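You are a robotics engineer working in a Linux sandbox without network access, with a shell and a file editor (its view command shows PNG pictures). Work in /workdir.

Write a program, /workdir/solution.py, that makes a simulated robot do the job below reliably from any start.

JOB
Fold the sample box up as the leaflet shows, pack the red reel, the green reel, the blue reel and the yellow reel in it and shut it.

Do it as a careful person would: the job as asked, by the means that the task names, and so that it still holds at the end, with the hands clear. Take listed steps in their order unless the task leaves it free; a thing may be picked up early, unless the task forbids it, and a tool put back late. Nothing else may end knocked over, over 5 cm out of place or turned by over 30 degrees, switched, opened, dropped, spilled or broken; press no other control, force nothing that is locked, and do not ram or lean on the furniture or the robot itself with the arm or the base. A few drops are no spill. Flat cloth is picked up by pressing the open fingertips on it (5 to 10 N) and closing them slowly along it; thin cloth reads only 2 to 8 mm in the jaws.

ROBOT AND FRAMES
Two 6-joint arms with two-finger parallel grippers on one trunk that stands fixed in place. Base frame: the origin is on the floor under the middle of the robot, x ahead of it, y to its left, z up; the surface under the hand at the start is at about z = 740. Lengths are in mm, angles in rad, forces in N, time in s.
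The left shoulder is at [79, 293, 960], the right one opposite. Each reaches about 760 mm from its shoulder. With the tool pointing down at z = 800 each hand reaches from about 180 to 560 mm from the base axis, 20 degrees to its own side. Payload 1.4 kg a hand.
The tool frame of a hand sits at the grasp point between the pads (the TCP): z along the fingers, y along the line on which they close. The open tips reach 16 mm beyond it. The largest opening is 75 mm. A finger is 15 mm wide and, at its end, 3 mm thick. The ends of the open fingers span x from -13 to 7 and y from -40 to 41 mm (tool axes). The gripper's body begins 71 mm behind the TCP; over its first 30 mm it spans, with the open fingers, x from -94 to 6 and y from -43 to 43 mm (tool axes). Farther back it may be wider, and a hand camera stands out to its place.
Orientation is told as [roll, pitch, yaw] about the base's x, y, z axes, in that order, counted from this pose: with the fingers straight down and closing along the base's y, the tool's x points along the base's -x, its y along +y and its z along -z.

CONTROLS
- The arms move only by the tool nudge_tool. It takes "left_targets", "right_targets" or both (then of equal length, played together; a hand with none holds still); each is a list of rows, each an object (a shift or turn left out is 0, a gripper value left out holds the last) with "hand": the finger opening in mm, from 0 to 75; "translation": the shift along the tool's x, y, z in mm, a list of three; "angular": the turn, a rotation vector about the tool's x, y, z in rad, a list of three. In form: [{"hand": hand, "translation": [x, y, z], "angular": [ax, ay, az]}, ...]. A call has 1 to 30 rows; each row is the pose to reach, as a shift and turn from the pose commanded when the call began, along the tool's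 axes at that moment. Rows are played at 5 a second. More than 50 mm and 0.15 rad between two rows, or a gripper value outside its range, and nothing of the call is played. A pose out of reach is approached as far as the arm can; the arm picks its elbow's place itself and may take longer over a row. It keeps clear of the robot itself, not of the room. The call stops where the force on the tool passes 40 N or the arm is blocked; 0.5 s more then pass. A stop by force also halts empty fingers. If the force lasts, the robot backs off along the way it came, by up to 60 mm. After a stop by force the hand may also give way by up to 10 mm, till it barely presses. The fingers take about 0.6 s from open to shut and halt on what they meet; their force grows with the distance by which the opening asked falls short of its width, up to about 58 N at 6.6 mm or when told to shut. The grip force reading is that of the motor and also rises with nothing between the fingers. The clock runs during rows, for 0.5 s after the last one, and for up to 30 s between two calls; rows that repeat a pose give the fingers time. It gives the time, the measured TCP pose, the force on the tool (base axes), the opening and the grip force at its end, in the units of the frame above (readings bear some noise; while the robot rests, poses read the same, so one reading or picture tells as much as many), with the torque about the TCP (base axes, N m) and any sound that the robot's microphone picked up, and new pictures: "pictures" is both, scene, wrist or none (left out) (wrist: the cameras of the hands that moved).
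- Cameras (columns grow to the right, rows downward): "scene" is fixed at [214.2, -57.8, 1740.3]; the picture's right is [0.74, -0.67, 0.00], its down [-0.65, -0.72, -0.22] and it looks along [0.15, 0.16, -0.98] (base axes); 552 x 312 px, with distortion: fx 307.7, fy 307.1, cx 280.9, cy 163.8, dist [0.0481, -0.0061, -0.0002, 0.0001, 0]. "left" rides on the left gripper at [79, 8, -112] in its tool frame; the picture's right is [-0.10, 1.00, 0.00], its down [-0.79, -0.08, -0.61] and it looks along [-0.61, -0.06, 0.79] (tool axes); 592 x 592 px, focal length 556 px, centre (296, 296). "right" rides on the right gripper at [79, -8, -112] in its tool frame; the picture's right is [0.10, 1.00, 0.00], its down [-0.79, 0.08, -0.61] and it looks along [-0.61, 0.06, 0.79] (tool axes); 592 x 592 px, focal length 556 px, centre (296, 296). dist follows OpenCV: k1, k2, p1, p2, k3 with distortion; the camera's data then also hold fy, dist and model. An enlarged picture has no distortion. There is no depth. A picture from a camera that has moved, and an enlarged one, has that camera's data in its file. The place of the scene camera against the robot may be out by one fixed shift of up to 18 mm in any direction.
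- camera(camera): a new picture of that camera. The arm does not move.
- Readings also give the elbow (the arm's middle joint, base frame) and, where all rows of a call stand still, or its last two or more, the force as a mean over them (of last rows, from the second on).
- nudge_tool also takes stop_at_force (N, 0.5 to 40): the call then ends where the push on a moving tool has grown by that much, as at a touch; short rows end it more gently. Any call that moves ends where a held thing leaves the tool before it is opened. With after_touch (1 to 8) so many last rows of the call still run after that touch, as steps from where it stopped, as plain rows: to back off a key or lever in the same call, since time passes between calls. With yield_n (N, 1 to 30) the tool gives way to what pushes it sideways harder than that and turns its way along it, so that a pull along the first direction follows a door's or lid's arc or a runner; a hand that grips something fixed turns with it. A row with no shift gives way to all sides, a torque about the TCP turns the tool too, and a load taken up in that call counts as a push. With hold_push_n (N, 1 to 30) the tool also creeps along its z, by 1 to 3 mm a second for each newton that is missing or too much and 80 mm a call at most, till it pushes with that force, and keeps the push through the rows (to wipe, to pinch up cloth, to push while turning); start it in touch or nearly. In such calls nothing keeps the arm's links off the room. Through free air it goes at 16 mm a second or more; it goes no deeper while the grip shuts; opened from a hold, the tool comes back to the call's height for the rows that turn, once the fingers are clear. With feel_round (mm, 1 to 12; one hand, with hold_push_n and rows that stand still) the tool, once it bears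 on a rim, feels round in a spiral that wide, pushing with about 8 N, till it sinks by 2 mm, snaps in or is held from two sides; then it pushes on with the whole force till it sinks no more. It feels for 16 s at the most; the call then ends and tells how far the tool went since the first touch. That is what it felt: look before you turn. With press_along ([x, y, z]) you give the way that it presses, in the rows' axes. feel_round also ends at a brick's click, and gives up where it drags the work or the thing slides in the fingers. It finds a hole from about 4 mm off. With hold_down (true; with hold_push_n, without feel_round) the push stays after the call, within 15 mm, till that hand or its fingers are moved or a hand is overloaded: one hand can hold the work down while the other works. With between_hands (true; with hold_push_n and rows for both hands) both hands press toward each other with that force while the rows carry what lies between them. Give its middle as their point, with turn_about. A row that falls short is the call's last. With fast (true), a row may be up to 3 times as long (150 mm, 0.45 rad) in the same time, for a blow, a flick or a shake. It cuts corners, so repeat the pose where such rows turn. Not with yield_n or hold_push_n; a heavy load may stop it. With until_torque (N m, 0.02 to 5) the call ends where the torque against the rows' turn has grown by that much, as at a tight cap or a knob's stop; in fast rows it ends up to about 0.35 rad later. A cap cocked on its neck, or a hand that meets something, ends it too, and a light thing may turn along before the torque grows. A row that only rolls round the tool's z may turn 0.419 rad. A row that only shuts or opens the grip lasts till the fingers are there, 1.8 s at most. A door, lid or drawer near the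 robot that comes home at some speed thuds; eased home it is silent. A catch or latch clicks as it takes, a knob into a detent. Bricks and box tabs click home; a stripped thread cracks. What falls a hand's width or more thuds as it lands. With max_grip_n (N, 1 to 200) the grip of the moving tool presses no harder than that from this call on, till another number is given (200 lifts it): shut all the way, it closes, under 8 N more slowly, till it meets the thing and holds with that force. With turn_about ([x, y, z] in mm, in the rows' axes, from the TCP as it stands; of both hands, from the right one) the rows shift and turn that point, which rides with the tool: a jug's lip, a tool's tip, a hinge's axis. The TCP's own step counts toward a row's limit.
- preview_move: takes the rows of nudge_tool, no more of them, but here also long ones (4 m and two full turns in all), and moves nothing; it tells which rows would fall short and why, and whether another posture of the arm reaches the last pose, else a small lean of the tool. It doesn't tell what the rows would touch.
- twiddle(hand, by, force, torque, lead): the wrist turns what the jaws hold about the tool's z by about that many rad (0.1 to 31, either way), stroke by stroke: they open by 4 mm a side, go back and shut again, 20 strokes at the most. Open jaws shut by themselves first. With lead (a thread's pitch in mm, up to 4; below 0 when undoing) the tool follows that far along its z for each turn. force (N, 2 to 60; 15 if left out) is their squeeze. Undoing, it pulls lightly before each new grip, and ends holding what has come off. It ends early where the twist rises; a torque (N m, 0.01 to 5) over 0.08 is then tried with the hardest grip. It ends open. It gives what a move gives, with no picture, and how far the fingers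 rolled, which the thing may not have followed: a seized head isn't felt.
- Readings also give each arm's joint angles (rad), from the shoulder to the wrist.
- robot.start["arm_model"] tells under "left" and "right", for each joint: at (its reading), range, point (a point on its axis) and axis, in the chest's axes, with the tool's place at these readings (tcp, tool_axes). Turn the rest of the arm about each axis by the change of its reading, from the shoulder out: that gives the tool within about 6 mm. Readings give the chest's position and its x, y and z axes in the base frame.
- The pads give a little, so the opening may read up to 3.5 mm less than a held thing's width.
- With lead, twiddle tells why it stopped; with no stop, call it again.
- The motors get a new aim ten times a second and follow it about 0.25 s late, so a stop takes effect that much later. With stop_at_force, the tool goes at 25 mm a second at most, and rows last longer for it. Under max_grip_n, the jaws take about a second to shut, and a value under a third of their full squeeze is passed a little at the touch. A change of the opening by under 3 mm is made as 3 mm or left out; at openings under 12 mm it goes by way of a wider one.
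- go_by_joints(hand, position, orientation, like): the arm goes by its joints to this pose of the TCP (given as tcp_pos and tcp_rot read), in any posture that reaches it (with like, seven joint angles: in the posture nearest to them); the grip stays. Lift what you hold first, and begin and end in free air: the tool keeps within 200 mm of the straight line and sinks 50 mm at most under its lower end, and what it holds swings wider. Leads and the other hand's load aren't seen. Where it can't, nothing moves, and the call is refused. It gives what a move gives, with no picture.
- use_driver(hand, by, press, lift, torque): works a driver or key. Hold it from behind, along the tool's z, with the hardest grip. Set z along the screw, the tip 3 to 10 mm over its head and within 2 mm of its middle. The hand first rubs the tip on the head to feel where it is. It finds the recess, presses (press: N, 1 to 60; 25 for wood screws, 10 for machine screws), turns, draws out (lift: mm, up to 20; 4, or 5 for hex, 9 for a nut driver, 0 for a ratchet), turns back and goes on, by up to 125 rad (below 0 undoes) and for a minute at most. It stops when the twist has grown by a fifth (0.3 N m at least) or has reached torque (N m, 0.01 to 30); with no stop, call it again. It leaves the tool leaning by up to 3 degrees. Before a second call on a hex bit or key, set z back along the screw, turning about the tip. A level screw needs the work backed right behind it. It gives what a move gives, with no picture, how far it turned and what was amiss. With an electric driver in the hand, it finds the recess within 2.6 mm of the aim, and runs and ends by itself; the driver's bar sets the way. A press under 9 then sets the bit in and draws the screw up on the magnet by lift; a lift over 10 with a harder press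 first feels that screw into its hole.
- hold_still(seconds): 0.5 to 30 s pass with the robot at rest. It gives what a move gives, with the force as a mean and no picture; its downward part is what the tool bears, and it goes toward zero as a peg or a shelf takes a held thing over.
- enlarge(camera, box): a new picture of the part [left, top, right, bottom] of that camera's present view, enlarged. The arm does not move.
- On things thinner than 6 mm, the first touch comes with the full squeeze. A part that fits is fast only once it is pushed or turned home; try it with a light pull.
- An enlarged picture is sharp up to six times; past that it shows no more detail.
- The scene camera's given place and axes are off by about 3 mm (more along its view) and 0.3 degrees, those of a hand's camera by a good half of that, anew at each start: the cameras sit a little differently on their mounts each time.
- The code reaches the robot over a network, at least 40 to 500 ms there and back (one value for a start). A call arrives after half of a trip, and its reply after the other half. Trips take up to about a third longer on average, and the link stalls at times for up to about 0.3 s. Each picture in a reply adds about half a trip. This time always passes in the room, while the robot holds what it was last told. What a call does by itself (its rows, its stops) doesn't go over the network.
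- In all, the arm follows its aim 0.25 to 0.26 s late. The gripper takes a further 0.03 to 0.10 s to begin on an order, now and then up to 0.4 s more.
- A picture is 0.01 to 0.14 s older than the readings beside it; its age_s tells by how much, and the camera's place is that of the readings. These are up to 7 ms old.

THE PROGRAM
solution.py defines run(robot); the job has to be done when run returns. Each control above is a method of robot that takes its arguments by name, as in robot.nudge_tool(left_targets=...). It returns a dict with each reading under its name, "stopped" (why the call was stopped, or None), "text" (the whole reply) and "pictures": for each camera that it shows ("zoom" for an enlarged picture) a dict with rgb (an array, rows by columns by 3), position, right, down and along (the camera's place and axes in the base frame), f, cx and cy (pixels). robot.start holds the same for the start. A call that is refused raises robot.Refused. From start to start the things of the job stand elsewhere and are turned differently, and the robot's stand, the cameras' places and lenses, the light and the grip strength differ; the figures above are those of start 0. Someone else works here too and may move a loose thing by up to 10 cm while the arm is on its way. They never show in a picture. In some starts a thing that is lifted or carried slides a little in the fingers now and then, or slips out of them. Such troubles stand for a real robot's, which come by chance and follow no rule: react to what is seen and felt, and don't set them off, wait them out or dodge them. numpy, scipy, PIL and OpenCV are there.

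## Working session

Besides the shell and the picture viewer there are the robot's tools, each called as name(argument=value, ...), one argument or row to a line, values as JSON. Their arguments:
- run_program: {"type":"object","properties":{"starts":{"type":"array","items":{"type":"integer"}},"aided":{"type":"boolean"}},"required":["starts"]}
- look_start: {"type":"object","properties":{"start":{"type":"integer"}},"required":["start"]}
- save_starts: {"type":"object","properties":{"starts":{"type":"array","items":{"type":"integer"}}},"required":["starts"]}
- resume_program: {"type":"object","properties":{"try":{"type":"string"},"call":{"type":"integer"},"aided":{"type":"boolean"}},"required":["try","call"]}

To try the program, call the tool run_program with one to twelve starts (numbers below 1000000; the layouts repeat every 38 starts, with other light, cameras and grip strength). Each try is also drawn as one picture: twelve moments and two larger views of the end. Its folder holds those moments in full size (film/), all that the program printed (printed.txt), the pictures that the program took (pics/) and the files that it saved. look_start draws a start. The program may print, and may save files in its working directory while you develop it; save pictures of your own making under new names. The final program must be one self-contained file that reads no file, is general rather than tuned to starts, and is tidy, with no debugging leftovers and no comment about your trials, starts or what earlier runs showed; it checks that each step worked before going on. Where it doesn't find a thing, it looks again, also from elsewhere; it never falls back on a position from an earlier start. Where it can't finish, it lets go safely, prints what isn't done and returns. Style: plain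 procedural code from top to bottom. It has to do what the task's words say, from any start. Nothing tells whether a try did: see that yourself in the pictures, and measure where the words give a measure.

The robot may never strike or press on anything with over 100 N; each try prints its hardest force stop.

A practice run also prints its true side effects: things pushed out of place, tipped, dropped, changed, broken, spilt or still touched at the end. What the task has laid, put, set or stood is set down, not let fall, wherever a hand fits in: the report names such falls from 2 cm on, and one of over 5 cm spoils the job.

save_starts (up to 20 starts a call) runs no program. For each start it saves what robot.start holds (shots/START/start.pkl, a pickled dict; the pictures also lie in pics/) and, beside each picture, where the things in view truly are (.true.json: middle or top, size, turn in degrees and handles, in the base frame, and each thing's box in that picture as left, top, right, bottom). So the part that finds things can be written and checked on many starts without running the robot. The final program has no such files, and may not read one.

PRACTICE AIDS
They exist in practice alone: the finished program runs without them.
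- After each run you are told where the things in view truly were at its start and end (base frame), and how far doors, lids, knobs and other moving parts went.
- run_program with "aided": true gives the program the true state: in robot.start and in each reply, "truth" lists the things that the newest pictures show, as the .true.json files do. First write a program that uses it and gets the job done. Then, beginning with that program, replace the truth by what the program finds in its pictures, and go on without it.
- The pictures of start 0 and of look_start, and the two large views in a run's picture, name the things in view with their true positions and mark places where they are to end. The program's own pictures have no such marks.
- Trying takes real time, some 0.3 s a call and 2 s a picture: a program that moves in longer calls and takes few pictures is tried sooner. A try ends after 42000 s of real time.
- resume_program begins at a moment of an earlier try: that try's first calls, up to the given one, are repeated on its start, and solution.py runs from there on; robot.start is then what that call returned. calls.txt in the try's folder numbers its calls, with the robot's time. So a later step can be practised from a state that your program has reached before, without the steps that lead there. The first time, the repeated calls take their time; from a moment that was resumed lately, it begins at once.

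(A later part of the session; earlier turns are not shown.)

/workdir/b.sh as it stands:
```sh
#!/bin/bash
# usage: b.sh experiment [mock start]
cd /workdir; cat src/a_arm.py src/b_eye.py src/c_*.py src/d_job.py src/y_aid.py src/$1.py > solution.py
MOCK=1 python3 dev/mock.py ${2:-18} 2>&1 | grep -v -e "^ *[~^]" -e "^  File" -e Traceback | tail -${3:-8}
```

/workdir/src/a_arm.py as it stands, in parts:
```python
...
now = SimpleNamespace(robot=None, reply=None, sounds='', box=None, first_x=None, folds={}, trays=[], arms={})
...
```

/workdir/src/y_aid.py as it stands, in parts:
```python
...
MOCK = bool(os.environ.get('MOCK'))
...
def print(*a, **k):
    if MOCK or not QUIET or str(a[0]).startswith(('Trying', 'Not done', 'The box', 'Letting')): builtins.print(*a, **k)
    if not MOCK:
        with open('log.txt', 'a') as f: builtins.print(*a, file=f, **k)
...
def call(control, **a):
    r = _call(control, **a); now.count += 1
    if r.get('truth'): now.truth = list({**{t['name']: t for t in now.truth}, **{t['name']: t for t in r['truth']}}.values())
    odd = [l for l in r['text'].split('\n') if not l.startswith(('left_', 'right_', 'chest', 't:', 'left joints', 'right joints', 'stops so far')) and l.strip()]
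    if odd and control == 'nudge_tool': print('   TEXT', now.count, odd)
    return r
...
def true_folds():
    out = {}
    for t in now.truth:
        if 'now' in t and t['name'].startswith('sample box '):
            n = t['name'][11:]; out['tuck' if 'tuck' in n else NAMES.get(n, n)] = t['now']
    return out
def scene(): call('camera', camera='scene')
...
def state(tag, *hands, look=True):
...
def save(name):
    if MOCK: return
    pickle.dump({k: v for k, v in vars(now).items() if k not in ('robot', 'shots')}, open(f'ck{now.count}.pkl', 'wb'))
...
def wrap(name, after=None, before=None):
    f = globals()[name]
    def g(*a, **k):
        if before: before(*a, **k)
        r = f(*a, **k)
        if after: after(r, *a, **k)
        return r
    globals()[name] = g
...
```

```bash
cd /workdir; for s in 10 12 2 4; do echo "== $s"; grep -o "tuck=[0-9]*([0-9-]*)" runs/141_start$s/log.txt | tr '\n' ' '; echo; sed -n '/^ck /,$p' runs/141_start$s/log.txt | grep -v "stops so far" | cut -c1-150 | sed 's/ o0\.[0-9] g0//; s/,741//; s/ t0//' | awk 'NR%2==1 || /see|TEXT/'; done; grep -B6 -A12 "^Trying" runs/141_start4/log.txt | grep -v "stops so far" | cut -c1-220
```

```text
== 10
tuck=0(-0) tuck=20(19) tuck=43(42) tuck=71(70) 
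ck 738
1 [0. 1. 1.] 0.0 [84, 70, 91] #748 l e[0,-1,-1] F[1,-1,-2] o42.5 g0 r e[1,2,1] F[10,2,-2] | 370,6 y0 
3 [ 1. -0. -1.] -0.0 [84, 71, 98] #754 l e[-3,-1,-1] F[-4,2,2] o42.5 g0 r e[1,1,1] F[6,1,-1] | 370,5 y0 
5 [ 2.  0. -1.] -1.0 [84, 71, 109] #759 l e[-2,0,-2] F[-5,0,1] o42.5 g0 r e[1,0,1] F[-4,-1,-1] | 370,6 y0 
1 [ 2.  1. -1.] -1.0 [85, 72, 117] #763 l e[0,1,0] F[-1,-1,3] o39.8 g1 r e[2,-1,2] F[-8,-2,0] | 371,6 y0 
3 [ 2.  0. -1.] -1.0 [85, 75, 118] #767 l e[-1,1,-1] F[-1,2,5] o40.2 g2 r e[1,0,1] F[6,2,1] | 371,6 y0 
5 [ 3. -1. -2.] -1.0 [86, 79, 119] #771 l e[0,2,-1] F[-2,0,3] o39.8 g1 r e[2,0,1] F[4,0,1] | 372,6 y-1 
3 [0. 0. 1.] 0.0 [0, 91, 88] #784 l e[1,-2,1] F[1,0,2] o65.5 g0 r e[-3,0,-1] F[3,0,1] o74.9 g0 | 372,6 y-1 
  see #792 l 365,2,-2 err -6.6,-4.4,-0.8 back=87(87) lid=93(91) 2
The box is folded, packed and shut.
== 12
tuck=0(0) tuck=19(16) tuck=66(65) 
ck 767
   lean 769 0.05 True [456.  28. 782.] [ 0.44  1.43  0.42  1.29  0.67 -0.85]
1 [1. 0. 0.] -0.0 [86, 71, 86] #776 l e[-3,0,-2] F[-4,2,1] o42.6 g0 r e[2,1,-2] F[-1,0,-1] | 365,13 y0 
3 [1. 0. 0.] -1.0 [85, 71, 99] #780 l e[-4,0,-1] F[-6,2,1] o42.6 g0 r e[2,1,0] F[0,0,-1] | 365,12 y0 
5 [2. 1. 0.] -1.0 [85, 71, 110] #784 l e[-3,0,0] F[-5,1,1] o42.9 g1 r e[2,0,-1] F[1,0,-1] | 365,12 y0 
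1 [ 2.  0. -0.] -2.0 [85, 71, 120] #788 l e[1,0,0] F[0,1,4] o39.9 g1 r e[2,0,1] F[1,1,0] | 365,12 y-1 
3 [ 2.  0. -0.] -2.0 [86, 74, 121] #792 l e[0,0,0] F[-1,0,4] o39.9 g1 r e[0,-1,0] F[5,0,-1] | 364,12 y-1 
5 [ 2.  0. -0.] -2.0 [87, 78, 121] #796 l e[1,0,1] F[-1,0,5] o39.9 g1 r e[1,-1,1] F[1,1,-1] | 364,12 y-1 
   lean 799 0.06 True [457.  27. 776.] [ 0.44  1.44  0.42  1.27  0.67 -0.85]
  see #821 l 366,13,-3 err 4.7,3.8,1.9 back=87(87) lid=93(91) 2
== 2
tuck=0(-0) tuck=21(21) tuck=68(67) 
ck 736
1 [ 1. -2. -2.] 0.0 [85, 72, 83] #745 l e[2,-2,-1] F[-4,1,1] o44.0 g0 r e[2,1,1] F[8,2,-1] | 365,8 y4 
3 [0. 0. 0.] 0.0 [85, 72, 88] #749 l e[-2,-1,0] F[-3,1,1] o44.0 g0 r e[2,1,4] F[-5,-1,-1] | 365,8 y4 
5 [ 1. -0. -1.] -0.0 [85, 73, 97] #753 l e[-4,-1,-1] F[-6,1,1] o43.5 g0 r e[3,2,0] F[8,4,0] | 367,8 y3 
1 [ 2.  0. -1.] -1.0 [85, 74, 106] #757 l e[0,0,0] F[-1,0,3] o40.8 g0 r e[3,2,1] F[2,0,-1] | 367,8 y3 
3 [ 2.  0. -1.] -1.0 [86, 77, 105] #761 l e[-1,1,-1] F[0,0,3] o40.8 g1 r e[3,0,1] F[9,1,0] | 367,8 y2 
5 [ 2. -0. -1.] -2.0 [87, 81, 105] #765 l e[-1,2,-2] F[0,0,2] o40.8 g1 r e[1,0,0] F[-4,-2,1] | 367,8 y2 
3 [-0.  0.  2.] 0.0 [0, 92, 87] #779 l e[-1,0,1] F[-3,1,2] o66.4 g0 r e[-3,-1,0] F[3,-1,2] o75.1 g0 | 366,8 y1 
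  see #791 l 375,0,1 err 8.7,-7.9,0.3 back=87(87) lid=97(92) 2
The box is folded, packed and shut.
== 4
tuck=3(0) tuck=23(21) tuck=65(65) 
ck 734
   lean 736 0.05 True [461.  14. 782.] [ 0.42  1.42  0.42  1.35  0.68 -0.93]
1 [ 1. -0. -1.] 0.0 [85, 72, 80] #742 l e[-1,-2,-1] F[-2,0,2] o42.6 g0 r e[1,0,0] F[8,3,-1] | 367,5 y2 
3 [1. 1. 1.] 0.0 [85, 72, 83] #746 l e[-1,-1,1] F[-5,1,1] o42.6 g0 r e[2,1,0] F[-2,-2,0] | 368,6 y2 
5 [ 1.  1. -0.] -0.0 [85, 73, 92] #750 l e[-3,-1,-1] F[-6,1,2] o42.6 g1 r e[3,1,-3] F[-6,-2,-1] | 370,6 y2 
1 [ 2.  1. -1.] -1.0 [85, 75, 102] #754 l e[-2,2,-2] F[0,-1,3] o38.9 g1 r e[4,0,-2] F[-5,-2,0] | 371,7,742 y0 
3 [2. 0. 0.] -3.0 [87, 78, 106] #761 l e[-1,2,-3] F[2,-1,-1] o38.9 g1 r e[1,-2,-2] F[3,-1,-2] | 369,6,742 y0 
5 [ 2. -0.  1.] -3.0 [87, 81, 106] #765 l e[-2,1,-1] F[-2,0,3] o38.9 g1 r e[-1,-2,1] F[-4,-3,-1] | 368,5,743 y0 t1 
   lean 768 0.05 True [462.  14. 776.] [ 0.42  1.44  0.4   1.35  0.68 -0.93]
  see #791 l 379,3,2 err 12.6,-2.3,0.6 back=87(87) lid=95(93) 2
== 5 roll the front wall over #290
  see #294 l 353,3,-0 err 6.8,-1.1,-0.0 ls=84(85) front=0(0) 2
  see #305 l 391,2,0 err 6.9,-1.6,0.1 ls=84(84) front=33(31) 2
   TEXT 352 ['stopped in row 2 (left hand): the held thing left the tool; the commanded pose is now the measured one']
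   TEXT 360 ['heard: click, click']
   TEXT 361 ['stopped in row 4 (left hand): the force on the tool passed its limit at 40 N (the readings are from after the stop); the commanded pose is now the measured one']
Trying to roll the front wall over: a move was stopped in row 4 (left hand): the force on the tool passed its limit at 40 N (the readings are from after the stop); the commanded pose is now the measured one.
  see #372 l 395,2,1 err 7.1,-1.8,0.1  2
== 6 fold the tuck up #375
  see #379 l 395,2,1 err 7.2,-1.8,-0.1  2
  see #391 l 256,35,0 err 8.9,-1.5,0.1 tuck=3(0) 2
  see #401 l 256,36,0 err 8.6,-1.5,0.1 tuck=23(21) 2
  see #431 l 255,35,1 err 9.2,-1.2,-0.5 tuck=65(65) 2
== 7 fold the left wing up #432
  see #436 l 256,35,1 err 9.6,-0.9,-0.3 lw=0(0) 2
  see #446 l 256,36,1 err 8.9,-0.9,-0.3 lw=24(24) 2
  see #484 l 255,36,1 err 8.3,-0.6,-0.5 lw=95(93) 2
== 8 fold the right wing up #485
  see #489 r 256,37,0 err 9.3,-0.3,-0.5 rw=0(0) 2
```

```bash
cd /workdir; cat src/c_z_front.py; sed -n 355,364p runs/141_start4/calls.txt | cut -c1-250
```

```text
# ---------------------------------------------------------------- the front wall

AHEAD = (381, 387, 397)


def swung(w, pitch, shift, push, twist):
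    """A waypoint carried along with the box, which is tipped nose down about its front crease and shifted."""
    R, centre = turn(with_box(Y), -np.radians(pitch)), in_box(-71.6, 0, 0)
    return way(centre + R @ (w['at'] - centre) + with_box(X) * shift, R @ w['axes'], w['tip'], with_box(push), w['jaw'],
               twist=with_box(-Y) * twist)


def break_front():
    """Takes the box by a side wall and tips it on to its nose, so that the table bends the front wall up."""
    def side(angle, h=12, jaw=0, lean=-.25):
        return on_side(angle, -48, h, jaw, lean)

    def tipped(degrees, load=1):
        shift = max(nearest, np.interp(degrees, [5, 30, 56], [345, 395, 445])) - now.box[0]
        down, twist = np.interp(degrees, [0, 15, 30], [6, 6, 4]), np.interp(degrees, [0, 10, 25], [100, 500, 300])
        return swung(side(84), degrees, shift, load * np.array([1.5 * (15 < degrees < 56), 0, -down]), load * twist)

    nearest = np.clip(now.first_x - 20, AHEAD[1], 435)       # the front wall has to be over the table, as it was at first
    take_side(-48, 12, -.25)
    move(step=10, left=[side(84), tipped(0, 0)])
    move(left=[tipped(a) for a in np.linspace(0, 68, 24)])
    move(left=[tipped(a, np.interp(a, [34, 68], [0, .8])) for a in np.linspace(68, 0, 18)])
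    now.box = berth(AHEAD)
    move(step=10, left=[side(84), side(84, jaw=30), side(84, 75, 30, 0)])


def course(keys, step):
    """Rows of numbers a step apart along the line through the key rows, measured by their first two columns."""
    keys = np.array(keys, float)
    length = np.r_[0, np.linalg.norm(np.diff(keys[:, :2], axis=0), axis=1).cumsum()]
    return np.column_stack([np.interp(np.linspace(0, length[-1], int(length[-1] / step) + 2), length, column) for column in keys.T])


def roll_front():
    """While the left hand holds the box, the right one stands the front wall up and wipes the inner wall over."""
    def pad(u, z, jaw=40, roll=.1):
        axes = turn(Y, roll) @ facing(np.pi / 2, np.interp(u, [-154, -84], [.3, .68]))
        return way(in_box(u, -46, z), with_box(axes), (4, jaw / 2, 16), jaw=jaw)

    def behind(angle, back=0, up=0):
        depth, roll, a = np.interp(angle, [45, 90], [13, 24]), np.interp(angle, [50, 90], [-.1, .1]), np.radians(angle)
        return pad(-73 - 102 * np.cos(a) - depth * np.tan(roll) - back, 1.4 + 102 * np.sin(a) - depth + up, 40, roll)

    rest = now.folds['front']
    wipe = [(-72, 80, 40), (-62, 79, 40), (-53, 73, 40), (-47, 63, 40), (-44, 53, 40), (-43, 44, 25), (-43, 38, 15)]
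    take_side(10)
    move(step=10, left=[dict(on_side(92, 10), push=-UP * push) for push in (5, 16)])
    move(step=12, options=dict(max_grip_n=200), right=travel('right', behind(rest, 9, 50)) + [behind(rest, 9), behind(rest)])
    work('right', [behind(angle) for angle in np.linspace(rest + 3, 90, 12)], 'left', 6)
    work('right', [pad(*row) for row in course(wipe, 3.5)], 'left')
    move(right=stay('right', -UP * 6), left=stay('left', -UP * 10))
    now.folds['left side'] = 88
    let_side_go(10)


def pinch(angle, roll=.12, clear=0, up=0, push=0, shut=False):
    """The left hand astride the front wall, with its far fingertip on the inner wall."""
    a = np.radians(angle)
    u, z = -66 + 35 * np.cos(a) + 1.5 * np.sin(a), 51.5 - 35 * np.sin(a) + 1.5 * np.cos(a)
    jaw = (u + 73.5) * np.cos(roll) + (50 - z) * np.sin(roll) + clear
    axes = with_box(turn(Y, roll) @ facing(-np.pi / 2, .55))
    return way(in_box(u, 42, z + up), axes, (6, jaw / 2, 16), -UP * push, 0 if shut else jaw)


def turn_inner_down():
    """The left hand's far fingertip takes the inner wall over from the right hand and turns it down."""
    move(step=12, options=dict(max_grip_n=25), left=travel('left', pinch(22, 0, 16, 40), 860) + [pinch(22, 0, 16)])
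    move(left=[pinch(a, .05, 12, push=np.interp(a, [22, 30], [0, 4])) for a in (26, 30, 34)], right=stay('right', -UP * 2))
    lift_off('right', 60)
    park('right')
    for a in np.arange(38, 84, 6):
        move(left=pinch(a, .12, np.interp(a, [34, 52], [12, 0]), push=4))


def set_tabs():
    """A rolling pinch drives the inner wall down, harder and harder till its tabs click into their slots."""
    for force, push in (25, 7), (35, 13), (45, 19), (55, 25):
        grip('left', pinch(90, push=4), force)
        for roll in .2, .28, .36:
            if 'click' not in now.sounds:
                move(left=dict(pinch(90, roll, up=-(roll - .12) * 12, push=push, shut=True), rows=3))
        if 'click' in now.sounds:
            break
    move(left=[pinch(90, .12, shut=True), pinch(90, 0, 25), pinch(90, 0, 25, 70)])


def press_top():
    """Presses the rolled top of the front wall level."""
    def top(z, push=0):
        return way(in_box(-68, 0, z), with_box(facing(0, .05)), (0, 0, 16), -UP * push, 60)

    move(left=travel('left', top(70), 850))
    move(step=6, left=[top(52), top(52, 20), top(52, 20)])
    move(left=[top(52), top(80)])


LOCKED = {'front': 90, 'top': 88, 'inner': 92, 'left side': 90, 'right side': 90, 'left front ear': 90, 'right front ear': 90}


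def close_front():
    for _ in range(3):
        if 'click' in now.sounds:
            break
        get_ready('left', (325, 376, 397) if now.folds.get('front', 0) < 15 else AHEAD, (-100, 30, 150, 0), 'left side', 'front')
        if now.folds['front'] < 15:
            break_front()
            now.folds['front'] = 30
        else:
            roll_front()
            turn_inner_down()
            set_tabs()
    if 'click' not in now.sounds:
        raise Trouble('the tabs have not clicked')
    now.folds.update(LOCKED)
    survey('left', OVERVIEW)
    press_top()
355 1029.3 s nudge_tool
356 1030.5 s nudge_tool
357 1031.7 s nudge_tool
358 1033.9 s nudge_tool
359 1036.0 s nudge_tool
360 1038.2 s nudge_tool
361 1039.7 s nudge_tool
362 1042.0 s nudge_tool
363 1044.2 s nudge_tool
364 1045.2 s go_by_joints
```

```bash
cd /workdir; cat src/c_zy_reels.py; cat > src/e1.py <<'E'
QUIET = True
def run(robot):
    now.robot = robot; now.box = np.array([372, 6, 0.])
    for i in range(5):
        now.truth = []; scene(); print(true_folds()); call('hold_still', seconds=30)
E
./b.sh e1 10 1
```

```text
# ---------------------------------------------------------------- the reels

REEL_WIDTH, REEL_TOP = 54, 23
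# Reel: its hue, the hand on its side and its place in the box.
REELS = {'red': (0, 'left', (37, 31)), 'green': (135, 'left', (-15, 31)),
         'blue': (222, 'right', (37, -31)), 'yellow': (46, 'right', (-15, -31))}


def spot_reels(view):
    """Where a hand's camera sees reels: each is found by its dark hole and named by the hue round that."""
    eye, axes = pose = camera_pose(view)
    middle, steps = eye + axes[:, 2] * (TABLE + REEL_TOP - eye[2]) / axes[2, 2], np.arange(-280, 280, .8)
    grid = np.stack(np.meshgrid(middle[0] + steps, middle[1] + steps, TABLE + REEL_TOP), -1)[:, :, 0]
    pixels = project(view, pose, grid)
    plan = sample(cv2.GaussianBlur(np.float32(view['rgb']), (0, 0), .8), pixels)
    seen, bright = sample(np.float32(past_fingers(view)), pixels) > .99, plan.max(2)
    radius = np.hypot(*np.mgrid[-26:27, -26:27])
    rim = cv2.erode(np.where(seen, bright, 255), np.uint8(np.abs(radius - 11) < .7), borderValue=0)
    holes = cv2.erode(np.uint8(seen), np.uint8(radius < 7), borderValue=0) & (rim > 1.7 * cv2.blur(bright, (5, 5)) + 12)
    found, face = [], (radius > 10) & (radius < 26)
    for column, row in cv2.connectedComponentsWithStats(holes)[3][1:]:
        around, shown = (cv2.getRectSubPix(image, radius.shape, (column, row))[face] for image in (plan, np.float32(seen)))
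        hue, saturation, _ = cv2.cvtColor(around[None, shown > .5] / 255, cv2.COLOR_RGB2HSV)[0].T
        for colour, (own, _, _) in REELS.items():
            like = (saturation > (.32 if colour == 'yellow' else .15)) & (np.abs((hue - own + 180) % 360 - 180) < (13 if own < 90 else 30))
            if like.mean() > .6:
                found.append((saturation @ like, colour, grid[0, 0, :2] + .8 * np.array([column, row])))
    return {colour: spot for _, colour, spot in sorted(found, key=lambda candidate: candidate[0])}


def at_reel(spot, heading, up=0, back=0, jaw=None, push=0):
    """The fingers on both sides of a reel, leaning so that they take up least room, and away from the robot when near it."""
    axes = turn(Y, np.clip((255 - spot[0]) / 120, 0, .15)) @ facing(heading, .35)
    return way([*spot[:2], TABLE + 9 + up], axes, (0, 0, 16 + back), -UP * push, jaw)


def search(hand, *colours):
    """Looks for reels on a hand's side of the table and in the box, and tells where they are."""
    found = {}
    for x, y in (370, 300), (270, 300), (450, 400), (450, 200), (300, 420), (300, 180), (520, 300), (330, 40), (450, 40):
        look_at(hand, [x, SIDE[hand] * y, TABLE], 200)
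        found.update(spot_reels(shoot(hand)))
        if found.keys() >= set(colours):
            return [found[colour] for colour in colours]
    raise Trouble(f'the {" or ".join(colours)} reel is not to be seen')


def platform_gap(w):
    """How far the open gripper and its camera stay from the platform that the arms stand on."""
    edges = np.array([[(7, 41, 16), (7, 64, -60)], [(-8, 41, 16), (-80, 64, -60)], [(-80, 64, -60), (-94, 64, -75)],
                      [(7, 64, -60), (7, 72, -100)], [(86, 45, -108), (100, 20, -125)], [(86, 45, -108), (7, 20, -100)]])
    points = np.linspace(edges[:, 0], edges[:, 1], 12).reshape(-1, 3)
    x, _, z = ((np.r_[points, points * [1, -1, 1]] - w['tip']) @ w['axes'].T + w['at']).T
    return np.maximum(x - 164, z - 856).min()


def approach(hand, spot, attempt):
    """A heading and an opening with which the hand can take a reel; outside the box another heading at each attempt."""
    u, v, _ = ([*spot, TABLE] - in_box(0, 0, 0)) @ turn(UP, now.box[2])
    if max(abs(u), abs(v)) < 70:
        return now.box[2] - SIDE[hand] * np.pi / 2 * (abs(v) > 40), 64
    reach, gaps = spot - now.arms[hand].points[0][:2], {}
    for roll in 0, .7, -.7, 1.2, -1.2, 1.5, -1.5, 1.8, -1.8:
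        heading = np.arctan2(reach[1], reach[0]) - SIDE[hand] * roll
        ways = [at_reel(spot, heading, *offset) for offset in ((0, 0), (22, 0), (0, 75), (90, 0))]
        if all(in_reach(hand, w) for w in ways):
            gaps[heading] = min(12, *map(platform_gap, ways))
    if not gaps:
        raise Trouble(f'a reel at {spot.round()} is out of reach')
    best = [heading for heading, gap in gaps.items() if gap > max(gaps.values()) - 3]
    return best[attempt % len(best)], 75


def pick(hand, colour, spot, attempt):
    """Looks at a reel from close by until it is under the fingers and takes it; tells whether it is held."""
    for _ in range(4):
        heading, jaw = approach(hand, spot, attempt)
        move(settle=2, **{hand: travel(hand, at_reel(spot, heading, 0, 75, jaw), 835)})
        last, spot = spot, spot_reels(shoot(hand)).get(colour)
        if spot is None:
            spot, = search(hand, colour)
        elif np.linalg.norm(spot - last) < 12:
            move(step=15, **{hand: [at_reel(spot, heading, 22), at_reel(spot, heading)]})
            width = grip(hand, at_reel(spot, heading), 25)
            if abs(width - REEL_WIDTH + 1) < 5:
                now.arms[hand].load_from = at_reel(spot, heading)
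                move(step=15, **{hand: at_reel(spot, heading, 70)})
                return opening(hand) > REEL_WIDTH - 6
            move(**{hand: [at_reel(spot, heading, jaw=jaw), at_reel(spot, heading, 70)]})
            break
    return False


def put(hand, u, v):
    """Lowers the held reel where there is room, slides it to its place and lets go."""
    heading, start = now.box[2], in_box(u - 12, v, 0)
    move(**{hand: travel(hand, at_reel(start, heading, 65), 835)})
    move(step=8, **{hand: [at_reel(start, heading, 1), at_reel(in_box(u, v, 0), heading, 0), at_reel(in_box(u, v, 0), heading, -1, push=1)]})
    now.arms[hand].load_from = None
    jaw = now.arms[hand].goal['jaw'] = opening(hand) + 7
    move(step=12, **{hand: [dict(at_reel(in_box(u, v, 0), heading, jaw=jaw), rows=3), at_reel(in_box(u, v, 0), heading, 70)]})


def pack(colour):
    _, hand, place = REELS[colour]
    for attempt in range(6):
        seen = [spots[colour] for spots in map(spot_reels, get_ready(hand, (345, 371, 385), OVERVIEW)) if colour in spots]
        spot = (seen or search(hand, colour))[-1]
        if np.linalg.norm(spot - in_box(*place, 0)[:2]) < 11:
            return park(hand)
        if pick(hand, colour, spot, attempt):
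            put(hand, *place)
    raise Trouble(f'the {colour} reel is not in its place')
mock ok 10 calls
```

resume_program(
  try="141_start10",
  call=793,
  aided=true,
)

```text
start 10: the program ran to its end; ended at 2080 s after 10 calls; force stops 0; side effects: none; picture: runs/142_start10/film.png
truly, at the start (base frame, mm): sample box middle [304.0, -37.0, 741.0], turned -108.0 degrees; reel middle [270.0, 273.0, 754.0], turned 176.0 degrees; sample box inside top [306.0, -37.0, 743.0], turned -108.0 degrees; reel middle [263.0, 183.0, 754.0], turned 176.0 degrees; reel middle [388.0, -281.0, 754.0], turned -134.0 degrees; reel middle [453.0, -343.0, 754.0], turned -134.0 degrees; sample box left side middle [337.0, 64.0, 741.0], turned to -0.0 degrees (shut 90.0, open 0.0); sample box left front ear middle [244.0, 94.0, 741.0], turned to -0.0 degrees (shut 90.0, open 0.0); sample box left back ear middle [427.0, 34.0, 741.0], turned to 0.0 degrees (shut 90.0, open 0.0); first sample tray middle [266.0, 228.0, 746.0], turned 176.0 degrees; sample box front wall middle [213.0, -7.0, 741.0], turned to -0.0 degrees (shut 90.0, open 0.0); sample box wall top middle [187.0, 1.0, 741.0], turned to -0.0 degrees (shut 90.0, open 0.0); sample box back wall middle [395.0, -67.0, 741.0], turned to -0.0 degrees (shut 90.0, open 0.0); sample box right side middle [271.0, -137.0, 741.0], turned to -0.0 degrees (shut 90.0, open 0.0); sample box right back ear middle [362.0, -167.0, 741.0], turned to 0.0 degrees (shut 90.0, open 0.0); sample box inner wall middle [161.0, 10.0, 741.0], turned to 0.0 degrees (shut 90.0, open 0.0)
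truly, at the end (base frame, mm): sample box middle [372.0, 6.0, 741.0], turned -91.0 degrees; sample box inside top [373.0, 6.0, 743.0], turned -91.0 degrees; first sample tray middle [266.0, 228.0, 746.0], turned 176.0 degrees; second sample tray middle [421.0, -312.0, 746.0], turned -134.0 degrees; sample box left side middle [372.0, 87.0, 766.0], turned to 90.0 degrees (shut 90.0, open 0.0); sample box left lid wing middle [376.0, 83.0, 773.0], turned to 90.3 degrees (shut 90.0, open 0.0); sample box right side middle [371.0, -76.0, 766.0], turned to 89.0 degrees (shut 90.0, open 0.0); sample box right lid wing middle [374.0, -71.0, 773.0], turned to 90.0 degrees (shut 90.0, open 0.0); sample box wall top middle [303.0, 6.0, 790.0], turned to 87.2 degrees (shut 90.0, open 0.0); sample box lid flap middle [311.0, 6.0, 774.0], turned to 88.3 degrees (shut 90.0, open 0.0); sample box front wall middle [300.0, 6.0, 766.0], turned to 89.4 degrees (shut 90.0, open 0.0); sample box left back ear middle [441.0, 59.0, 765.0], turned to 89.5 degrees (shut 90.0, open 0.0); sample box lid middle [379.0, 6.0, 791.0], turned to 91.0 degrees (shut 90.0, open 0.0); sample box back wall middle [444.0, 5.0, 766.0], turned to 87.2 degrees (shut 90.0, open 0.0)
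truly, parts that move: sample box left side turns from 90 (shut) to 0 (open) degrees: -0 at the start, -0 to 144.6 on the way, 90 at the end; sample box left front ear turns from 90 (shut) to 0 (open) degrees: -0 at the start, -22.9 to 172 on the way, 89.6 at the end; sample box left back ear turns from 90 (shut) to 0 (open) degrees: 0 at the start, -22.9 to 172 on the way, 89.5 at the end; sample box front wall turns from 90 (shut) to 0 (open) degrees: -0 at the start, -0 to 90.7 on the way, 89.4 at the end; sample box wall top turns from 90 (shut) to 0 (open) degrees: -0 at the start, -0 to 97.9 on the way, 87.2 at the end; sample box back wall turns from 90 (shut) to 0 (open) degrees: -0 at the start, -0.8 to 90.5 on the way, 87.2 at the end; sample box right side turns from 90 (shut) to 0 (open) degrees: -0 at the start, -0 to 144.5 on the way, 89 at the end; sample box right back ear turns from 90 (shut) to 0 (open) degrees: 0 at the start, -22.7 to 172 on the way, 89.4 at the end
```

```bash
cd /workdir; cut -c1-300 runs/142_start10/log.txt
```

```text
{'left side': 90.0, 'left wing': 90.3, 'right side': 89.0, 'right wing': 90.0, 'top': 87.2, 'tuck': 88.3, 'front': 89.4, 'right back ear': 89.4, 'left back ear': 89.5, 'lid': 91.0}
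{'left side': 90.0, 'left wing': 90.3, 'right side': 89.0, 'right wing': 90.0, 'top': 87.2, 'tuck': 88.3, 'front': 89.4, 'right back ear': 89.4, 'left back ear': 89.5, 'lid': 91.0}
{'left side': 90.0, 'left wing': 90.3, 'right side': 89.0, 'right wing': 90.0, 'top': 87.2, 'tuck': 88.3, 'front': 89.4, 'right back ear': 89.4, 'left back ear': 89.5, 'lid': 91.0}
{'left side': 90.0, 'left wing': 90.3, 'right side': 89.0, 'right wing': 90.0, 'top': 87.2, 'tuck': 88.3, 'front': 89.4, 'right back ear': 89.4, 'left back ear': 89.5, 'lid': 91.0}
{'left side': 90.0, 'left wing': 90.3, 'right side': 89.0, 'right wing': 90.0, 'top': 87.2, 'tuck': 88.3, 'front': 89.4, 'right back ear': 89.4, 'left back ear': 89.5, 'lid': 91.0}
```

View /workdir/runs/141_start10/film.png

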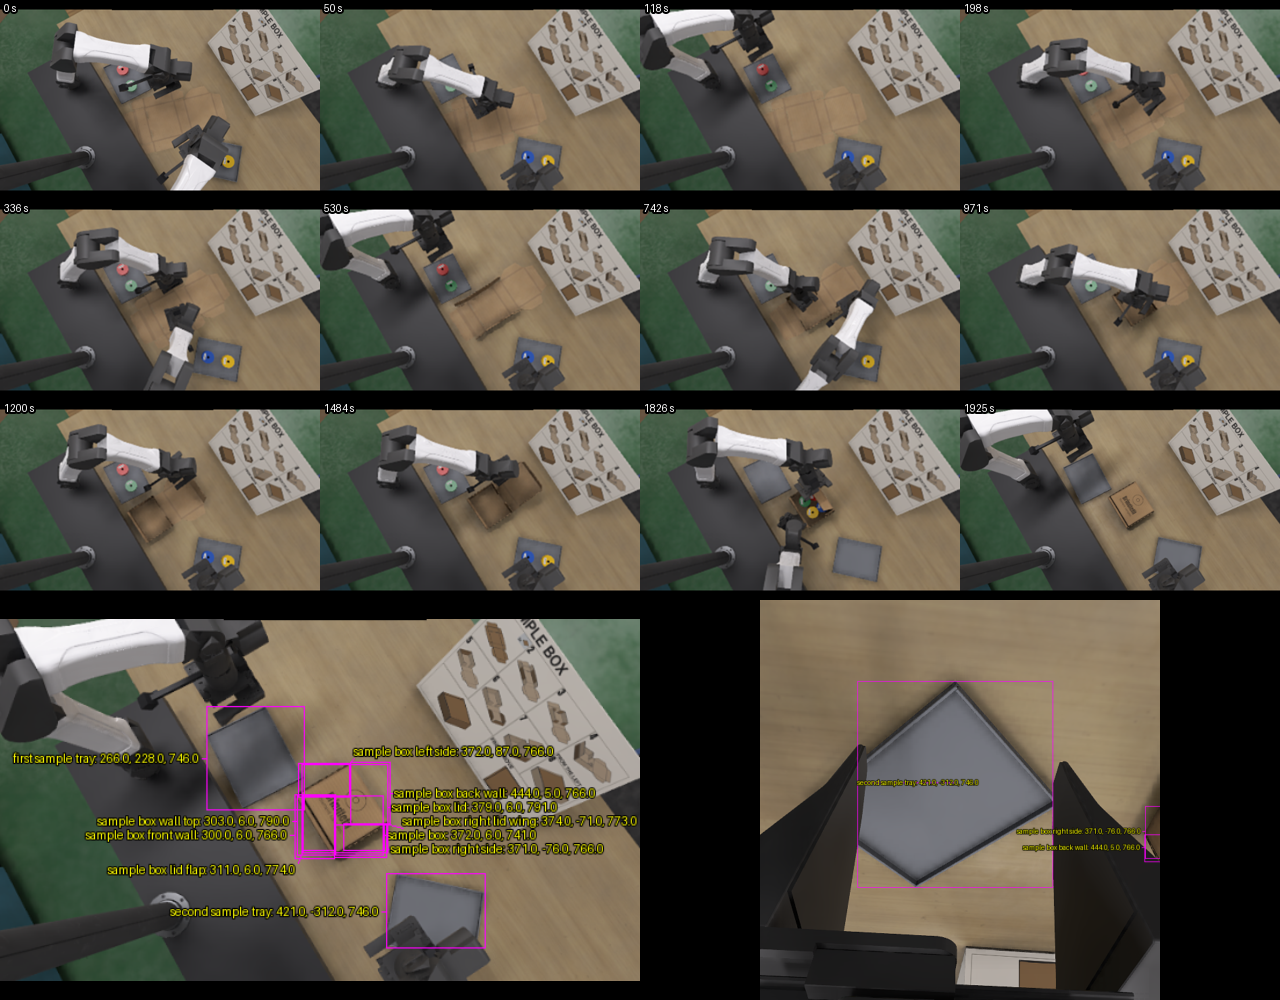

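```bash
cd /workdir; cp src/c_zz_lid.py dev/c_zz_lid_cage.txt; cat > src/e0.py <<'E'
if not MOCK:
    for n, hs in (('break_crease', ()), ('sweep', ()), ('break_ear', ()), ('break_front', ()), ('roll_front', ('right',)), ('turn_inner_down', ('left',)), ('set_tabs', ()), ('swing_lid', ('left',)), ('tuck_in', ('left',))):
        wrap(n, lambda r, *a, n=n, hs=hs: state('    ' + n, *hs))
    wrap('swing_lid', lambda r: save(''))
CHEAT = False
QUIET = True
E
./b.sh e0 17 5
```

```text
   lean 688 0.05 True [461.  10. 785.] [ 0.42  1.4   0.42  1.36  0.68 -0.93]
   lean 689 0.03 True [458.  10. 782.] [ 0.42  1.42  0.4   1.38  0.68 -0.94]
   lean 704 0.04 True [459.  10. 776.] [ 0.42  1.42  0.42  1.35  0.68 -0.94]
The box is folded, packed and shut.
mock ok 719 calls
```

```bash
cd /workdir; ls; wc -l src/*.py; head -c 600 solution.py; cat b.sh; cat lg.sh
```

```text
b.sh
ck
dev
gap.sh
go.sh
lg.sh
mk.sh
mont.py
pics
rect.py
runs
shots
solution.py
src
start0
summ.py
  410 src/a_arm.py
  427 src/b_eye.py
  326 src/c_steps.py
  123 src/c_z_front.py
  116 src/c_zy_reels.py
  168 src/c_zz_lid.py
   40 src/d_job.py
    6 src/e0.py
    5 src/e1.py
    6 src/e2.py
   20 src/e3.py
   15 src/e4.py
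   32 src/e5.py
    8 src/e6.py
   11 src/e7.py
   11 src/e8.py
   24 src/e9.py
  226 src/y_aid.py
 1974 total
"""Folds a roll-front mailer from its flat blank, packs four reels in it and shuts it.

Lengths are in mm.  The box frame has its origin on the table under the middle of the box's
floor, u towards the lid, v to the left and z up.
"""
import re
from contextlib import suppress
from types import SimpleNamespace

import cv2
import numpy as np
from scipy.optimize import least_squares, minimize
from scipy.spatial.distance import cdist
from scipy.spatial.transform import Rotation

TABLE = 740.0
HANDS = ('left', 'right')
SIDE = {'left': 1, 'right': -1}
OTHER = {'left': 'right', 'right': 'left'}
X, Y, #!/bin/bash
# usage: b.sh experiment [mock start]
cd /workdir; cat src/a_arm.py src/b_eye.py src/c_*.py src/d_job.py src/y_aid.py src/$1.py > solution.py
MOCK=1 python3 dev/mock.py ${2:-18} 2>&1 | grep -v -e "^ *[~^]" -e "^  File" -e Traceback | tail -${3:-8}
#!/bin/bash
# lg.sh run from-pattern [lines]
sed -n "/$2/,\$p" /workdir/runs/$1/log.txt | grep -v "\['stops so far[^']*'\]" | sed "s/'stops so far[^']*', //; s/; the commanded pose is now the measured one//" | cut -c1-${4:-170} | head -${3:-40}
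```

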